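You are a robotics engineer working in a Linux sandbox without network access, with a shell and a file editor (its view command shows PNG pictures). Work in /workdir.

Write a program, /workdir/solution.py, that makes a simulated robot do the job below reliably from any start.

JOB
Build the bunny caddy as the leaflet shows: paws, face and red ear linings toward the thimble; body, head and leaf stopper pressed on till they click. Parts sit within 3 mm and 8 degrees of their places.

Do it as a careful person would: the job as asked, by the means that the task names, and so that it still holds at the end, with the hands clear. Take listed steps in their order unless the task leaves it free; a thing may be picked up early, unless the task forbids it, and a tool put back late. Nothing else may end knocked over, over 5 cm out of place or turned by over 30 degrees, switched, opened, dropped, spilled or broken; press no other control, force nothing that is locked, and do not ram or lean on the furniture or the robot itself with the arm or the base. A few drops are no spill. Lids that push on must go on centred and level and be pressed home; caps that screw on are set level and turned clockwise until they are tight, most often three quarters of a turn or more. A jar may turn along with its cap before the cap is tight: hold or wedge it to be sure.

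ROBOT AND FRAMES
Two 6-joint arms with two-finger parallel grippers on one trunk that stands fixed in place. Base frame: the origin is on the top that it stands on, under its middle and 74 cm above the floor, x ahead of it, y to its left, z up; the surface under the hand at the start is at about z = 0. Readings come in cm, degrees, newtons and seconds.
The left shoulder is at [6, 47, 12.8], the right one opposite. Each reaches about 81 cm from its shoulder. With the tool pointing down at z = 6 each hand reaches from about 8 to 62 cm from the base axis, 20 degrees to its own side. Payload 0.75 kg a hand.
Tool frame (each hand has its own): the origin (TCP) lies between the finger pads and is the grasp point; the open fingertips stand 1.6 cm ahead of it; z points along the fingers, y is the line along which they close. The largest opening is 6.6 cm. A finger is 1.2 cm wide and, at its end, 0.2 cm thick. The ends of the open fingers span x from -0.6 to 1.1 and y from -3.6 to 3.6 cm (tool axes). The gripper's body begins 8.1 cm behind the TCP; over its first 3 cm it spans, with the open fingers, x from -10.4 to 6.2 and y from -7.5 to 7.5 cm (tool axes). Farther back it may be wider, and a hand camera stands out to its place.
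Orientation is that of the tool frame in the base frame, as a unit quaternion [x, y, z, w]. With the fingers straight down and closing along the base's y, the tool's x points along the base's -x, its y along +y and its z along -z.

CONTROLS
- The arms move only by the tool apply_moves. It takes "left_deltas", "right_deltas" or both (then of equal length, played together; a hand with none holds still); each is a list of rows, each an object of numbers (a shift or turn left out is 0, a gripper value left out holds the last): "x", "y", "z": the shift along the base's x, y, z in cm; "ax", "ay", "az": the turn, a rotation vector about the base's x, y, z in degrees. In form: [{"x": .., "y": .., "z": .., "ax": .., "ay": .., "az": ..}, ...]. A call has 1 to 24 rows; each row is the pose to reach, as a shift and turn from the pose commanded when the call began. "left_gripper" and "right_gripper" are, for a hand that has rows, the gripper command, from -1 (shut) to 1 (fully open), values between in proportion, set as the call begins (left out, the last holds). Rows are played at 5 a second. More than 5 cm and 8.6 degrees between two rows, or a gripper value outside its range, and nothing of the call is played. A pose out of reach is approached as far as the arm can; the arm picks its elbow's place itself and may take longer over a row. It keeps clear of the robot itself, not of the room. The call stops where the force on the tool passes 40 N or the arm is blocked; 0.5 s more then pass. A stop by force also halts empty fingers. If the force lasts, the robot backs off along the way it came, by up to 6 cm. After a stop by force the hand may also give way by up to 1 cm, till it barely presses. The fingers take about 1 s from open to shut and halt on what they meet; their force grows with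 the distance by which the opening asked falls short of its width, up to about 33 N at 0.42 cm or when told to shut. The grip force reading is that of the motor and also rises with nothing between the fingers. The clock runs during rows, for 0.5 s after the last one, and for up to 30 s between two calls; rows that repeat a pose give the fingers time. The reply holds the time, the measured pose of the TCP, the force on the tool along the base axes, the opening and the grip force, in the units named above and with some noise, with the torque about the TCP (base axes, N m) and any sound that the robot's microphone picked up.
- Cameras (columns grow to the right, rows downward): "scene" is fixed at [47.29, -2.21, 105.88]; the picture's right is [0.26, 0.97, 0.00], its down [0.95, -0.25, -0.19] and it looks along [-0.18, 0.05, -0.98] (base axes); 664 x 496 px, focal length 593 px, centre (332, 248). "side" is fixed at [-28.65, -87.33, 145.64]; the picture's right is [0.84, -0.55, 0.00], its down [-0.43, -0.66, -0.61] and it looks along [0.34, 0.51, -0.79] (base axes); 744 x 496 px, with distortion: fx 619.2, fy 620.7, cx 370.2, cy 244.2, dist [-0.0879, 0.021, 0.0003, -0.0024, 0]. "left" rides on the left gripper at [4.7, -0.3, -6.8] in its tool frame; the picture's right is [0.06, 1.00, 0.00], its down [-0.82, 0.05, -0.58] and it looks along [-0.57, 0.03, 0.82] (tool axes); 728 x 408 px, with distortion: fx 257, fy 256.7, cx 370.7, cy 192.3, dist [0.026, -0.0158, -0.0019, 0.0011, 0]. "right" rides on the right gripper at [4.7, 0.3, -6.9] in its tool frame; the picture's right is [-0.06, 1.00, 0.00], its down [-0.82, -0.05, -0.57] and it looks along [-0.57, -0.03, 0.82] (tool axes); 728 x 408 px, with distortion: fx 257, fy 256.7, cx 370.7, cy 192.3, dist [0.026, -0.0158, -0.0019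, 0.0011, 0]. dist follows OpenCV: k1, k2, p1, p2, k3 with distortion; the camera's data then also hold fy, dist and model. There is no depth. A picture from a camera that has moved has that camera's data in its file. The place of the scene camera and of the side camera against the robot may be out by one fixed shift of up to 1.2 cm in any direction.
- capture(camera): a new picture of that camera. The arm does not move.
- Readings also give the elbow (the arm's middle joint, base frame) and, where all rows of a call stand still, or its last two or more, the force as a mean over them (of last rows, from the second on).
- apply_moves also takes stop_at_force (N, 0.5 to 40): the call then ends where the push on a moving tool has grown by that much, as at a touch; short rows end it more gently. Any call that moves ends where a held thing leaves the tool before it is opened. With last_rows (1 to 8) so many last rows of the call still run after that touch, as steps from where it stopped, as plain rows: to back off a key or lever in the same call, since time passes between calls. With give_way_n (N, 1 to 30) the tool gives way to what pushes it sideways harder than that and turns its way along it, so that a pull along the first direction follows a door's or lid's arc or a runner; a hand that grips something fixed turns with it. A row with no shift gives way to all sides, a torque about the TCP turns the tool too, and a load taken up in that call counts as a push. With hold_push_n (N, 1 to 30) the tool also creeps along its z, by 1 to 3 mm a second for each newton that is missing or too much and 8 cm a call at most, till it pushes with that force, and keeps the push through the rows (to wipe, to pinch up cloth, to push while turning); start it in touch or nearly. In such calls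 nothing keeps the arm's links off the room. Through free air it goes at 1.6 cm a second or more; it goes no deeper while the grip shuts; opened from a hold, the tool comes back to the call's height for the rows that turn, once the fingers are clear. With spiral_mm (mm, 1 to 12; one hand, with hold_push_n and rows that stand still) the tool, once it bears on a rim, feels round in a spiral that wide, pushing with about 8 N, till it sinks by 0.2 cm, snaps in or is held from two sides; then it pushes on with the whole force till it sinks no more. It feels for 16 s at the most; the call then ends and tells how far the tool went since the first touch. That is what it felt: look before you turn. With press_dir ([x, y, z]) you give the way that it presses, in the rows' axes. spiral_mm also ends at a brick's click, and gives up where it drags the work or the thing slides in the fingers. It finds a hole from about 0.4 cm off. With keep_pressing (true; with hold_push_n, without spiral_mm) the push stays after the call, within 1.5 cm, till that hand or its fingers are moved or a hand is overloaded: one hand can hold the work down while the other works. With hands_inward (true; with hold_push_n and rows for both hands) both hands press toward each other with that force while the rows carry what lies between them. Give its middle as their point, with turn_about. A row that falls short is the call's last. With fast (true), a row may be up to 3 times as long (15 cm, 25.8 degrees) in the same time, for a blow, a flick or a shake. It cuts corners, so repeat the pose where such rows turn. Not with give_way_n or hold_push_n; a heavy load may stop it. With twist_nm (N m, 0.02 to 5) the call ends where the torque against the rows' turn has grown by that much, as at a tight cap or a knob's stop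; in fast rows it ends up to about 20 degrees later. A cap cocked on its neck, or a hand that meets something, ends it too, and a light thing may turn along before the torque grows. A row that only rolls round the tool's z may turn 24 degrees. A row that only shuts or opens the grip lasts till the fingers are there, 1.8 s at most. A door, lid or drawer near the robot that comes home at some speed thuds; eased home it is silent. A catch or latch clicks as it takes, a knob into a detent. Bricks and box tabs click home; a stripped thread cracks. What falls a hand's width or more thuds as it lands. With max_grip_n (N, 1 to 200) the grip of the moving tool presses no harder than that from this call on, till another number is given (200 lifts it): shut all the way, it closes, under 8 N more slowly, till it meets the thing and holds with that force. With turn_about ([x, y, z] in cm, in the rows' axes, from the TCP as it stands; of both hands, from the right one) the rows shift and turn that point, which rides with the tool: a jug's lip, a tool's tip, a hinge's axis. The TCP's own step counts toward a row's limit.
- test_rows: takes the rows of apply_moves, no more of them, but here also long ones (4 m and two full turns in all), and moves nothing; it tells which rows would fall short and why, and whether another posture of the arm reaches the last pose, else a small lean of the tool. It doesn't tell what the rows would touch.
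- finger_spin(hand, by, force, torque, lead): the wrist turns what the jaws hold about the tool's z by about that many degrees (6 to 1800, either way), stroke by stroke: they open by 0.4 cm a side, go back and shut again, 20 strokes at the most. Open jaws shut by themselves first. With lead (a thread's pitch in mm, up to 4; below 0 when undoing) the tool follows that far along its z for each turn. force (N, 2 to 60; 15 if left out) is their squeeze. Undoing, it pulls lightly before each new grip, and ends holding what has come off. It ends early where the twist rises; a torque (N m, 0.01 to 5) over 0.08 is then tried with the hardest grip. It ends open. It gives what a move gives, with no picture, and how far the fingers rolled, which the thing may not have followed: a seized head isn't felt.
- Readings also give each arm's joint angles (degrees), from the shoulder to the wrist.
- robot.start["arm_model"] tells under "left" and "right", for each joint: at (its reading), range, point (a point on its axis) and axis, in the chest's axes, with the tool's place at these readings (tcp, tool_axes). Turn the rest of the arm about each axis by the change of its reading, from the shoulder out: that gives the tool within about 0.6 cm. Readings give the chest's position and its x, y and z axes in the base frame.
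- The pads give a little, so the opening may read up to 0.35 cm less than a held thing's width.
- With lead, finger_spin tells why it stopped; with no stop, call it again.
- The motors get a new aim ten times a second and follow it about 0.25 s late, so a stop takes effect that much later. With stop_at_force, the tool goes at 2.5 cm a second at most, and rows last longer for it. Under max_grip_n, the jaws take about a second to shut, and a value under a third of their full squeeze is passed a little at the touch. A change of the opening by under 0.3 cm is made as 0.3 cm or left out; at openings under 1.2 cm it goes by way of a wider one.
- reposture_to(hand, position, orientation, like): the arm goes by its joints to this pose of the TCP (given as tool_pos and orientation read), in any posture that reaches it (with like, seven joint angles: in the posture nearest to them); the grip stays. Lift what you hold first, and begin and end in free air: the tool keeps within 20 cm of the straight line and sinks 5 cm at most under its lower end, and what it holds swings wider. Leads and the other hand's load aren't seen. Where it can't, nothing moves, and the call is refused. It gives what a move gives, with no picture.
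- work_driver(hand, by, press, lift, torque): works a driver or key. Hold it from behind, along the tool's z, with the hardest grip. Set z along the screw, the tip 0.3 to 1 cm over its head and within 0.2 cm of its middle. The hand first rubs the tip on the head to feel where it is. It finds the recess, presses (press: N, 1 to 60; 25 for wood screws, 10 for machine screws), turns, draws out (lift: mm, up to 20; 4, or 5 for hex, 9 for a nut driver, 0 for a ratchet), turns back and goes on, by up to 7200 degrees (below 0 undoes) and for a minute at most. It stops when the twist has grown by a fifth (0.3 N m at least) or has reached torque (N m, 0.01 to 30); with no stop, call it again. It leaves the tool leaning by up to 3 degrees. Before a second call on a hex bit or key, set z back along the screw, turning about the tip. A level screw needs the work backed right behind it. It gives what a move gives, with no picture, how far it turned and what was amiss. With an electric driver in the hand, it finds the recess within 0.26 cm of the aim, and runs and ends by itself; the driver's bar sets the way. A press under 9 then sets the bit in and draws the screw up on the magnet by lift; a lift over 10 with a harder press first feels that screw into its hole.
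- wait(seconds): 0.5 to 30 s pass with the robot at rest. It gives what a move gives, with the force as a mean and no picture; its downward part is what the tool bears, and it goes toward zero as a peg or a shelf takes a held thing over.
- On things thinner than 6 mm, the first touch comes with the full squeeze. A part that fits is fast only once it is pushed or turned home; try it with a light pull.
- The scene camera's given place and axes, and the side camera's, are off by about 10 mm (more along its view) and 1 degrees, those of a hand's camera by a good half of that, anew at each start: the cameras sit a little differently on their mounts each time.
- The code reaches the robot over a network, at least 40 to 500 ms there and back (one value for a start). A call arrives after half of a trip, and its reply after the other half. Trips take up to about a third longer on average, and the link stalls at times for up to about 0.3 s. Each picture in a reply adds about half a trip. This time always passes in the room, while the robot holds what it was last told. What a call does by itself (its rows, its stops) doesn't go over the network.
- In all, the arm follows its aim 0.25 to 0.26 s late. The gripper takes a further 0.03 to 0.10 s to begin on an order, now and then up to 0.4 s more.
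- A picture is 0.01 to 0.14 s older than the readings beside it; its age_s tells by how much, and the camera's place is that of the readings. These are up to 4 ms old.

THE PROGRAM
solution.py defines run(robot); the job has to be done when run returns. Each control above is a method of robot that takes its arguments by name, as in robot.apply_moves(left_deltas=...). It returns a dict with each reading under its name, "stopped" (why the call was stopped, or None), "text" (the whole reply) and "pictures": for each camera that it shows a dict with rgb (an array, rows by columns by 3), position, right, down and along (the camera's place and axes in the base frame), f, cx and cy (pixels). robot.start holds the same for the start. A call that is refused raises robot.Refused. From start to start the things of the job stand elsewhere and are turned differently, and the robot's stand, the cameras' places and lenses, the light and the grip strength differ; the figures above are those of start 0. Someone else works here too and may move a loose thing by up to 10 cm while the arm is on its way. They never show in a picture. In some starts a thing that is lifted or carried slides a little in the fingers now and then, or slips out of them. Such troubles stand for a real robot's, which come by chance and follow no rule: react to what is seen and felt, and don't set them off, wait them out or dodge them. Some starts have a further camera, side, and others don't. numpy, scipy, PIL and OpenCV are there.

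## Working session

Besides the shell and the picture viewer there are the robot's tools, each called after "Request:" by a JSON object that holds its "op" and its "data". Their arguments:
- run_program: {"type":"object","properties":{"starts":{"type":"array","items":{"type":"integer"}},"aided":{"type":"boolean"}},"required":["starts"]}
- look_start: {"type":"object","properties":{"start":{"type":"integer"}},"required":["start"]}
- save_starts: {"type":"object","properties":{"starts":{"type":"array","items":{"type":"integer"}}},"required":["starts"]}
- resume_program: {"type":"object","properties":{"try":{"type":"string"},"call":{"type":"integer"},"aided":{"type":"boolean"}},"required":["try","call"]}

Start 0 reads:
clock: 0.0
left_tool_pos: [32.95, 12.88, 21.94]
left_orientation: [0.0, 1.0, 0.004, -0.003]
left_force: [-0.1, 0.7, 0.3]
left_wrist_torque: [0.02, -0.02, 0.0]
left_finger_gap: 6.6
left_finger_force: 0.0
left_joint angles: [51.7, 15.5, 0.0, 71.1, 0.1, 94.0, 51.6]
left_elbow: [14.5, 36.19, 40.09]
right_tool_pos: [32.13, -14.91, 26.91]
right_orientation: [-0.001, 1.0, -0.005, -0.004]
right_force: [0.3, -0.6, 0.1]
right_wrist_torque: [-0.03, 0.03, -0.01]
right_finger_gap: 6.6
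right_finger_force: 0.1
right_joint angles: [50.8, 12.4, 0.0, 66.0, 0.0, 102.4, 50.7]
right_elbow: [13.8, -37.52, 40.8]
chest position: [0.0, 0.0, 12.8]
chest axes: [[1.0, 0.0004, 0.0], [-0.0004, 1.0, 0.0], [0.0, 0.0, 1.0]]
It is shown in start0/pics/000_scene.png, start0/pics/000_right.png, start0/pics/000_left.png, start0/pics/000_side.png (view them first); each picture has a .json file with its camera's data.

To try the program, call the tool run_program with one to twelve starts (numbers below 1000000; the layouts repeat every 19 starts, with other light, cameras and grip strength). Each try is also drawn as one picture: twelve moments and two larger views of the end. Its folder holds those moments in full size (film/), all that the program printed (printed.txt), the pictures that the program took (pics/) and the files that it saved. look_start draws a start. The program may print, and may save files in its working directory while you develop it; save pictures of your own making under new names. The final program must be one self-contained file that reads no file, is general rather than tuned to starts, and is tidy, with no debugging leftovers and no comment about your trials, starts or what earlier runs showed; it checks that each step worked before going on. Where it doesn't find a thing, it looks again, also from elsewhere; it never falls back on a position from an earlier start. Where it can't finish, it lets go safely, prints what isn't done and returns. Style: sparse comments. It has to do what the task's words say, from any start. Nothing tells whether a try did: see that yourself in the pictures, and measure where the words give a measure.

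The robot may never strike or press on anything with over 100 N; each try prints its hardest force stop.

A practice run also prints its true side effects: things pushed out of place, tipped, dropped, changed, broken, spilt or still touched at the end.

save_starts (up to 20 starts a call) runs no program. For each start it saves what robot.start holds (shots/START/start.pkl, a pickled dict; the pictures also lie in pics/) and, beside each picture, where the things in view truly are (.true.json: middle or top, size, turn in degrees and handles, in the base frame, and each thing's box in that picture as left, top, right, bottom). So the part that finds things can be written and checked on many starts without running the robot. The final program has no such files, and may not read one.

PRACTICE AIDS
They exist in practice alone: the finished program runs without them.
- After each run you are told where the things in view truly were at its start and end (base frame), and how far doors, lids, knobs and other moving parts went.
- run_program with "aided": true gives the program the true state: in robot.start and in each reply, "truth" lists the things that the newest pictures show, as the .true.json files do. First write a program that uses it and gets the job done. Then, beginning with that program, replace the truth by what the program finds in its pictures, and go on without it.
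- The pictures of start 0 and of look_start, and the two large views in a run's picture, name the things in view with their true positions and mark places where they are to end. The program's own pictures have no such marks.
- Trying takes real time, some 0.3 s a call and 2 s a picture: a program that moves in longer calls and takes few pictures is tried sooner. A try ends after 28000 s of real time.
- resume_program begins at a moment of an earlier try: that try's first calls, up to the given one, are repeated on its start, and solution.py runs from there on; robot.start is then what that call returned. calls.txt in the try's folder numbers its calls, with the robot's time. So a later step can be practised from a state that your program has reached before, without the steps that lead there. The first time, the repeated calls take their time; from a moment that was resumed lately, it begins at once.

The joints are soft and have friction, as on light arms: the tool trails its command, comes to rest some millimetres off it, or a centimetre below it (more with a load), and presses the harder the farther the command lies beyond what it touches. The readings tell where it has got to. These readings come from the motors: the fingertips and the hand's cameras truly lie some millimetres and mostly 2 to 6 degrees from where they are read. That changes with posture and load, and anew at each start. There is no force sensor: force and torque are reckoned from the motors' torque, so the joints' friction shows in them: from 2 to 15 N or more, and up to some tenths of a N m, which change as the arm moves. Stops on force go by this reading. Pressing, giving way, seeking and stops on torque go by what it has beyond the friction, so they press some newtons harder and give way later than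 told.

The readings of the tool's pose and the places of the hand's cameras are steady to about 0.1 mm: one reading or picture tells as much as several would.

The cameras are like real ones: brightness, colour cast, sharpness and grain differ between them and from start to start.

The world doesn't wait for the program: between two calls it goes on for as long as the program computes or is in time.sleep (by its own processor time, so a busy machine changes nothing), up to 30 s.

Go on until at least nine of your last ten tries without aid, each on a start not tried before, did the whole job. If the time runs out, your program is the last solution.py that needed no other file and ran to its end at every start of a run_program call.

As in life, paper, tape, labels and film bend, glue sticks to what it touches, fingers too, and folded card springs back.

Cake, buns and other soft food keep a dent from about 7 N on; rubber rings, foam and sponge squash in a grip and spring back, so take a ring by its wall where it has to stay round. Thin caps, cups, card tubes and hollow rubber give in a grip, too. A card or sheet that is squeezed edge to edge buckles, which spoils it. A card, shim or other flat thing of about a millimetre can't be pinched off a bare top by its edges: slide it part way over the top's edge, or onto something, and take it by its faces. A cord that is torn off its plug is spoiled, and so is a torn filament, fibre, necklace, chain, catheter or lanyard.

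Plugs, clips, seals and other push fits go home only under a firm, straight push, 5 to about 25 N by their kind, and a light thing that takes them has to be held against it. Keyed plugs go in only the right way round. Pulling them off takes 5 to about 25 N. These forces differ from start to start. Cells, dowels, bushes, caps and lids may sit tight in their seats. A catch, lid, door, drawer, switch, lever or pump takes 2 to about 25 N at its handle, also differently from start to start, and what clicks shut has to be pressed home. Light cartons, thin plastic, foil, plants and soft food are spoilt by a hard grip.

```bash
cd /workdir; ls -laR . | head -50; for f in start0/pics/*.json; do echo $f; cat $f; echo; done; nproc; free -g; python3 -c "import cv2, scipy, numpy; print(cv2.__version__, scipy.__version__, numpy.__version__)"; pip list 2>/dev/null
```

```text
.:
total 16
drwxr-xr-x  4 agent agent 4096 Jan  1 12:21 .
drwxr-xr-x 22 root  root  4096 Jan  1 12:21 ..
drwxr-xr-x  2 agent agent 4096 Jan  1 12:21 pics
drwxr-xr-x  3 agent agent 4096 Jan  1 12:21 start0

./pics:
total 8
drwxr-xr-x 2 agent agent 4096 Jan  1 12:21 .
drwxr-xr-x 4 agent agent 4096 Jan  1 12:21 ..

./start0:
total 12
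drwxr-xr-x 3 agent agent 4096 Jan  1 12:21 .
drwxr-xr-x 4 agent agent 4096 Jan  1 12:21 ..
drwxr-xr-x 2 agent agent 4096 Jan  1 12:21 pics

./start0/pics:
total 1748
drwxr-xr-x 2 agent agent   4096 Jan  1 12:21 .
drwxr-xr-x 3 agent agent   4096 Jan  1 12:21 ..
-rw-r--r-- 1 agent agent    271 Jan  1  1970 000_left.json
-rw-r--r-- 1 agent agent 376333 Jan  1  1970 000_left.png
-rw-r--r-- 1 agent agent    274 Jan  1  1970 000_right.json
-rw-r--r-- 1 agent agent 458148 Jan  1  1970 000_right.png
-rw-r--r-- 1 agent agent    195 Jan  1  1970 000_scene.json
-rw-r--r-- 1 agent agent 443820 Jan  1  1970 000_scene.png
-rw-r--r-- 1 agent agent    275 Jan  1  1970 000_side.json
-rw-r--r-- 1 agent agent 479949 Jan  1  1970 000_side.png
start0/pics/000_left.json
{"position": [28.23, 12.45, 28.77], "right": [-0.0595, 0.9982, 0.0087], "down": [0.8208, 0.044, 0.5695], "along": [0.5682, 0.041, -0.8219], "f": 257.0, "cx": 370.7, "cy": 192.3, "fy": 256.7, "dist": [0.026, -0.0158, -0.0019, 0.0011, 0], "model": "radial", "age_s": 0.019}
start0/pics/000_right.json
{"position": [27.6, -14.56, 33.76], "right": [0.058, 0.9983, -0.0097], "down": [0.8212, -0.0423, 0.5691], "along": [0.5677, -0.0409, -0.8222], "f": 257.0, "cx": 370.7, "cy": 192.3, "fy": 256.7, "dist": [0.026, -0.0158, -0.0019, 0.0011, 0], "model": "radial", "age_s": 0.032}
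start0/pics/000_scene.json
{"position": [47.29, -2.21, 105.88], "right": [0.2592, 0.9658, 0.0], "down": [0.9485, -0.2546, -0.1885], "along": [-0.1821, 0.0489, -0.9821], "f": 592.6, "cx": 332.0, "cy": 248.0, "age_s": 0.096}
start0/pics/000_side.json
{"position": [-28.65, -87.33, 145.64], "right": [0.8368, -0.5475, 0.0], "down": [-0.433, -0.6617, -0.6121], "along": [0.3351, 0.5122, -0.7908], "f": 619.2, "cx": 370.2, "cy": 244.2, "fy": 620.7, "dist": [-0.0879, 0.021, 0.0003, -0.0024, 0], "model": "radial", "age_s": 0.079}
2
               total        used        free      shared  buff/cache   available
Mem:               3           0           3           0           0           3
Swap:              0           0           0
4.12.0 1.16.1 2.3.5
```

View /workdir/start0/pics/000_scene.png

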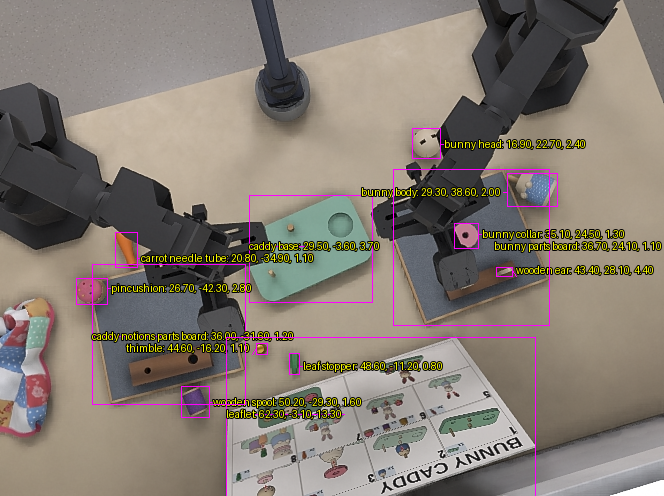

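View /workdir/start0/pics/000_right.png

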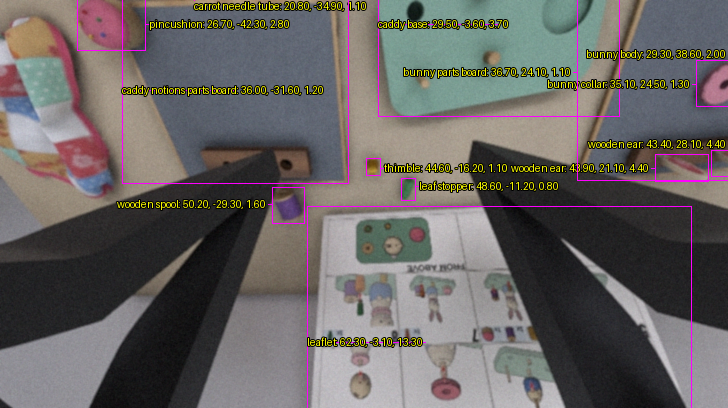

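View /workdir/start0/pics/000_left.png

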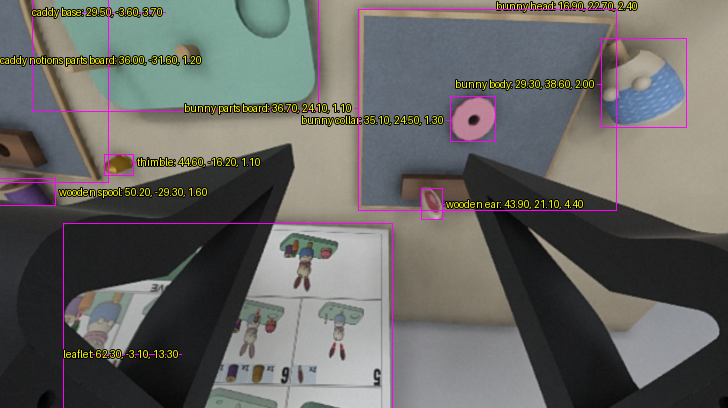

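View /workdir/start0/pics/000_side.png

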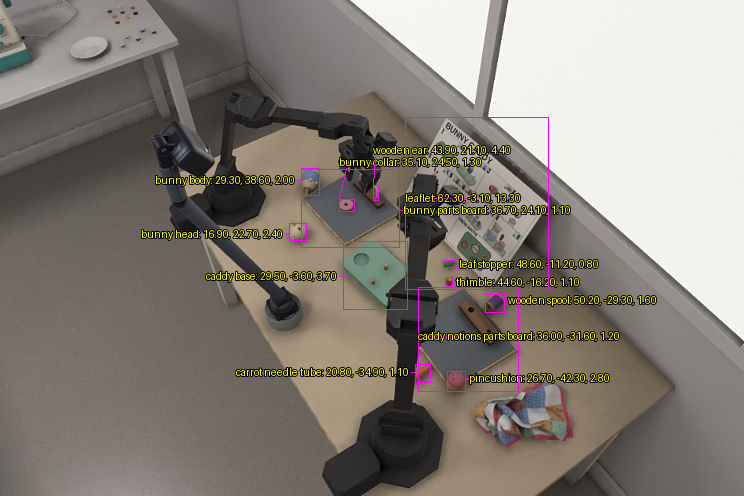

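Request:
{"op": "save_starts", "data": {"starts": [0,1,2,3,4,5,6,7,8,9,10,11,12,13,14,15,16,17,18]}}

```text
shots/0: start.pkl, pics/000_scene.true.json, pics/000_right.true.json, pics/000_left.true.json, pics/000_side.true.json
shots/1: start.pkl, pics/000_scene.true.json, pics/000_right.true.json, pics/000_left.true.json, pics/000_side.true.json
shots/2: start.pkl, pics/000_scene.true.json, pics/000_right.true.json, pics/000_left.true.json, pics/000_side.true.json
shots/3: start.pkl, pics/000_scene.true.json, pics/000_right.true.json, pics/000_left.true.json, pics/000_side.true.json
shots/4: start.pkl, pics/000_scene.true.json, pics/000_right.true.json, pics/000_left.true.json, pics/000_side.true.json
shots/5: start.pkl, pics/000_scene.true.json, pics/000_right.true.json, pics/000_left.true.json, pics/000_side.true.json
shots/6: start.pkl, pics/000_scene.true.json, pics/000_right.true.json, pics/000_left.true.json, pics/000_side.true.json
shots/7: start.pkl, pics/000_scene.true.json, pics/000_right.true.json, pics/000_left.true.json, pics/000_side.true.json
shots/8: start.pkl, pics/000_scene.true.json, pics/000_right.true.json, pics/000_left.true.json, pics/000_side.true.json
shots/9: start.pkl, pics/000_scene.true.json, pics/000_right.true.json, pics/000_left.true.json, pics/000_side.true.json
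shots/10: start.pkl, pics/000_scene.true.json, pics/000_right.true.json, pics/000_left.true.json, pics/000_side.true.json
shots/11: start.pkl, pics/000_scene.true.json, pics/000_right.true.json, pics/000_left.true.json, pics/000_side.true.json
shots/12: start.pkl, pics/000_scene.true.json, pics/000_right.true.json, pics/000_left.true.json, pics/000_side.true.json
shots/13: start.pkl, pics/000_scene.true.json, pics/000_right.true.json, pics/000_left.true.json, pics/000_side.true.json
shots/14: start.pkl, pics/000_scene.true.json, pics/000_right.true.json, pics/000_left.true.json, pics/000_side.true.json
shots/15: start.pkl, pics/000_scene.true.json, pics/000_right.true.json, pics/000_left.true.json, pics/000_side.true.json
shots/16: start.pkl, pics/000_scene.true.json, pics/000_right.true.json, pics/000_left.true.json, pics/000_side.true.json
shots/17: start.pkl, pics/000_scene.true.json, pics/000_right.true.json, pics/000_left.true.json, pics/000_side.true.json
shots/18: start.pkl, pics/000_scene.true.json, pics/000_right.true.json, pics/000_left.true.json, pics/000_side.true.json
```

```bash
cd /workdir; ls; ls shots | head -30; ls -R shots/0
```

```text
pics
shots
start0
0
1
10
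11
12
13
14
15
16
17
18
2
3
4
5
6
7
8
9
shots/0:
pics
start.pkl

shots/0/pics:
000_left.json
000_left.png
000_left.true.json
000_right.json
000_right.png
000_right.true.json
000_scene.json
000_scene.png
000_scene.true.json
000_side.json
000_side.png
000_side.true.json
```

```bash
cd /workdir; cat shots/0/pics/000_scene.true.json; echo; python3 -c "
import pickle
d=pickle.load(open('shots/0/start.pkl','rb'))
for k,v in d.items():
    if k=='pictures':
        for c,p in v.items(): print(c,{a:(b if a!='rgb' else b.shape) for a,b in p.items()})
    else: print(k,':',v)
"; ls shots/*/pics/000_side.png
```

```text
{"time_s": 0.0, "things": [{"name": "caddy base", "centre": [29.5, -3.6, 3.7], "size": [21.6, 13.2, 7.3], "yaw": -82.0, "tilt": 0, "foot_top_z": [0.0, 7.3], "box": [249, 195, 372, 302]}, {"name": "bunny collar", "centre": [35.1, 24.5, 1.3], "size": [4.6, 4.6, 0.9], "yaw": -86.0, "tilt": 0, "foot_top_z": [0.8, 1.7], "box": [454, 223, 478, 248]}, {"name": "wooden ear", "centre": [43.4, 28.1, 4.4], "size": [2.1, 0.6, 7.1], "yaw": -86.0, "tilt": 0, "foot_top_z": [0.8, 7.9], "box": [496, 267, 512, 276]}, {"name": "wooden ear", "centre": [43.9, 21.1, 4.4], "size": [2.1, 0.6, 7.1], "yaw": -86.0, "tilt": 0, "foot_top_z": [0.8, 7.9]}, {"name": "pincushion", "centre": [26.7, -42.3, 2.8], "size": [4.4, 4.4, 4.0], "yaw": -33.0, "tilt": 0, "foot_top_z": [0.8, 4.8], "box": [76, 278, 107, 304]}, {"name": "wooden spool", "centre": [50.2, -29.3, 1.6], "size": [3.4, 3.2, 4.2], "yaw": -82.0, "tilt": 90, "foot_top_z": [-0.7, 3.9], "box": [181, 386, 209, 417]}, {"name": "thimble", "centre": [44.6, -16.2, 1.1], "size": [2.0, 1.9, 2.2], "yaw": 95.0, "tilt": 0, "foot_top_z": [0.0, 2.3], "box": [256, 343, 267, 354]}, {"name": "carrot needle tube", "centre": [20.8, -34.9, 1.1], "size": [2.5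, 2.5, 6.4], "yaw": 84.0, "tilt": 85, "foot_top_z": [-0.9, 3.1], "box": [115, 232, 137, 267]}, {"name": "bunny body", "centre": [29.3, 38.6, 2.0], "size": [5.4, 6.6, 8.3], "yaw": 149.0, "tilt": 101, "foot_top_z": [-3.0, 6.9], "box": [507, 173, 557, 206]}, {"name": "bunny head", "centre": [16.9, 22.7, 2.4], "size": [5.1, 4.9, 4.8], "yaw": -77.0, "tilt": 0, "foot_top_z": [0.0, 4.8], "box": [412, 128, 440, 158]}, {"name": "leaf stopper", "centre": [48.6, -11.2, 0.8], "size": [1.8, 1.8, 3.5], "yaw": 72.0, "tilt": 85, "foot_top_z": [-0.7, 2.2], "box": [289, 353, 299, 374]}, {"name": "bunny parts board", "centre": [36.7, 24.1, 1.1], "size": [24.0, 22.0, 2.2], "yaw": -86.0, "tilt": 0, "foot_top_z": [0.0, 2.2], "box": [393, 169, 549, 325]}, {"name": "caddy notions parts board", "centre": [36.0, -31.6, 1.2], "size": [24.0, 22.0, 2.4], "yaw": -92.0, "tilt": 0, "foot_top_z": [0.0, 2.4], "box": [92, 264, 245, 404]}, {"name": "leaflet", "centre": [62.3, -3.1, 13.3], "size": [42.0, 19.3, 26.5], "yaw": -88.0, "tilt": 0, "foot_top_z": [0.0, 26.5], "box": [226, 337, 535, 496]}]}
stopped : None
text : clock: 0.0
left_tool_pos: [32.95, 12.88, 21.94]
left_orientation: [0.0, 1.0, 0.004, -0.003]
left_force: [-0.1, 0.7, 0.3]
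left_wrist_torque: [0.02, -0.02, 0.0]
left_finger_gap: 6.6
left_finger_force: 0.0
left_joint angles: [51.7, 15.5, 0.0, 71.1, 0.1, 94.0, 51.6]
left_elbow: [14.5, 36.19, 40.09]
right_tool_pos: [32.13, -14.91, 26.91]
right_orientation: [-0.001, 1.0, -0.005, -0.004]
right_force: [0.3, -0.6, 0.1]
right_wrist_torque: [-0.03, 0.03, -0.01]
right_finger_gap: 6.6
right_finger_force: 0.1
right_joint angles: [50.8, 12.4, 0.0, 66.0, 0.0, 102.4, 50.7]
right_elbow: [13.8, -37.52, 40.8]
chest position: [0.0, 0.0, 12.8]
chest axes: [[1.0, 0.0004, 0.0], [-0.0004, 1.0, 0.0], [0.0, 0.0, 1.0]]
clock : 0.0
left_tool_pos : [32.95, 12.88, 21.94]
left_orientation : [0.0, 1.0, 0.004, -0.003]
left_force : [-0.1, 0.7, 0.3]
left_wrist_torque : [0.02, -0.02, 0.0]
left_finger_gap : 6.6
left_finger_force : 0.0
left_joint angles : [51.7, 15.5, 0.0, 71.1, 0.1, 94.0, 51.6]
left_elbow : [14.5, 36.19, 40.09]
right_tool_pos : [32.13, -14.91, 26.91]
right_orientation : [-0.001, 1.0, -0.005, -0.004]
right_force : [0.3, -0.6, 0.1]
right_wrist_torque : [-0.03, 0.03, -0.01]
right_finger_gap : 6.6
right_finger_force : 0.1
right_joint angles : [50.8, 12.4, 0.0, 66.0, 0.0, 102.4, 50.7]
right_elbow : [13.8, -37.52, 40.8]
chest position : [0.0, 0.0, 12.8]
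chest axes : [[1.0, 0.0004, 0.0], [-0.0004, 1.0, 0.0], [0.0, 0.0, 1.0]]
scene {'position': array([ 47.29,  -2.21, 105.88]), 'right': array([0.2592, 0.9658, 0.    ]), 'down': array([ 0.9485, -0.2546, -0.1885]), 'along': array([-0.1821,  0.0489, -0.9821]), 'f': 592.6, 'cx': 332.0, 'cy': 248.0, 'age_s': 0.096, 'rgb': (496, 664, 3)}
right {'position': array([ 27.6 , -14.56,  33.76]), 'right': array([ 0.058 ,  0.9983, -0.0097]), 'down': array([ 0.8212, -0.0423,  0.5691]), 'along': array([ 0.5677, -0.0409, -0.8222]), 'f': 257.0, 'cx': 370.7, 'cy': 192.3, 'fy': 256.7, 'dist': array([ 0.026 , -0.0158, -0.0019,  0.0011,  0.    ]), 'model': 'radial', 'age_s': 0.032, 'rgb': (408, 728, 3)}
left {'position': array([28.23, 12.45, 28.77]), 'right': array([-0.0595,  0.9982,  0.0087]), 'down': array([0.8208, 0.044 , 0.5695]), 'along': array([ 0.5682,  0.041 , -0.8219]), 'f': 257.0, 'cx': 370.7, 'cy': 192.3, 'fy': 256.7, 'dist': array([ 0.026 , -0.0158, -0.0019,  0.0011,  0.    ]), 'model': 'radial', 'age_s': 0.019, 'rgb': (408, 728, 3)}
side {'position': array([-28.65, -87.33, 145.64]), 'right': array([ 0.8368, -0.5475,  0.    ]), 'down': array([-0.433 , -0.6617, -0.6121]), 'along': array([ 0.3351,  0.5122, -0.7908]), 'f': 619.2, 'cx': 370.2, 'cy': 244.2, 'fy': 620.7, 'dist': array([-0.0879,  0.021 ,  0.0003, -0.0024,  0.    ]), 'model': 'radial', 'age_s': 0.079, 'rgb': (496, 744, 3)}
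arm_model : {'left': {'at': [51.66, 15.46, 0.0, 71.12, 0.08, 94.0, 51.61], 'range': [[-175.0, 175.0], [-104.0, 70.0], [0.0, 0.0], [2.0, 178.0], [-175.0, 175.0], [-105.0, 126.0], [-175.0, 175.0]], 'point': [[6.0, 47.0, -4.8], [6.0, 47.0, 0.0], [6.0, 47.0, 0.0], [14.52, 36.22, 27.33], [26.9, 20.56, 28.52], [33.1, 12.73, 29.12], [33.02, 12.81, 18.64]], 'axis': [[0.0, 0.0, -1.0], [0.7844, 0.6203, 0.0], [0.0, 0.0, 0.0], [0.7844, 0.6203, 0.0], [-0.6192, 0.783, -0.0596], [0.7844, 0.6202, -0.0014], [0.0075, -0.0072, 0.9999]], 'slides': [False, False, False, False, False, False, False], 'tcp': [32.95, 12.88, 9.14], 'tool_axes': [[-1.0, 0.0002, 0.0067], [0.0002, 1.0, 0.0072], [-0.0067, 0.0072, -1.0]]}, 'right': {'at': [50.84, 12.4, 0.0, 66.0, 0.0, 102.38, 50.67], 'range': [[-175.0, 175.0], [-104.0, 70.0], [0.0, 0.0], [2.0, 178.0], [-175.0, 175.0], [-105.0, 126.0], [-175.0, 175.0]], 'point': [[6.0, -47.0, -4.8], [6.0, -47.0, 0.0], [6.0, -47.0, 0.0], [13.74, -37.5, 28.03], [26.11, -22.31, 32.05], [32.3, -14.71, 34.06], [32.21, -14.82, 23.59]], 'axis': [[0.0, 0.0, 1.0], [-0.7754, 0.6315, 0.0], [0.0, 0.0, 0.0], [-0.7754, 0.6315, 0.0], [0.6186, 0.7595, 0.2012], [-0.7754, 0.6315, 0.0], [-0.0086, -0.0104, -0.9999]], 'slides': [False, False, False, False, False, False, False], 'tcp': [32.14, -14.92, 14.09], 'tool_axes': [[-1.0, -0.002, 0.0078], [-0.0021, 0.9999, -0.0104], [-0.0078, -0.0104, -0.9999]]}}
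shots/0/pics/000_side.png
shots/1/pics/000_side.png
shots/10/pics/000_side.png
shots/11/pics/000_side.png
shots/12/pics/000_side.png
shots/13/pics/000_side.png
shots/14/pics/000_side.png
shots/15/pics/000_side.png
shots/16/pics/000_side.png
shots/17/pics/000_side.png
shots/18/pics/000_side.png
shots/2/pics/000_side.png
shots/3/pics/000_side.png
shots/4/pics/000_side.png
shots/5/pics/000_side.png
shots/6/pics/000_side.png
shots/7/pics/000_side.png
shots/8/pics/000_side.png
shots/9/pics/000_side.png
```

```bash
cd /workdir; mkdir -p view; python3 -c "
import cv2, numpy as np
for k in range(0,19,6):
    ims=[cv2.imread(f'shots/{i}/pics/000_scene.png') for i in range(k,min(k+6,19))]
    while len(ims)<6: ims.append(np.zeros_like(ims[0]))
    print([i.shape for i in ims])
    cv2.imwrite(f'view/m{k}.png',np.vstack([np.hstack(ims[:3]),np.hstack(ims[3:])]))
"
```

```text
[(496, 664, 3), (496, 664, 3), (496, 664, 3), (496, 664, 3), (496, 664, 3), (496, 664, 3)]
[(496, 664, 3), (496, 664, 3), (496, 664, 3), (496, 664, 3), (496, 664, 3), (496, 664, 3)]
[(496, 664, 3), (496, 664, 3), (496, 664, 3), (496, 664, 3), (496, 664, 3), (496, 664, 3)]
[(496, 664, 3), (496, 664, 3), (496, 664, 3), (496, 664, 3), (496, 664, 3), (496, 664, 3)]
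```

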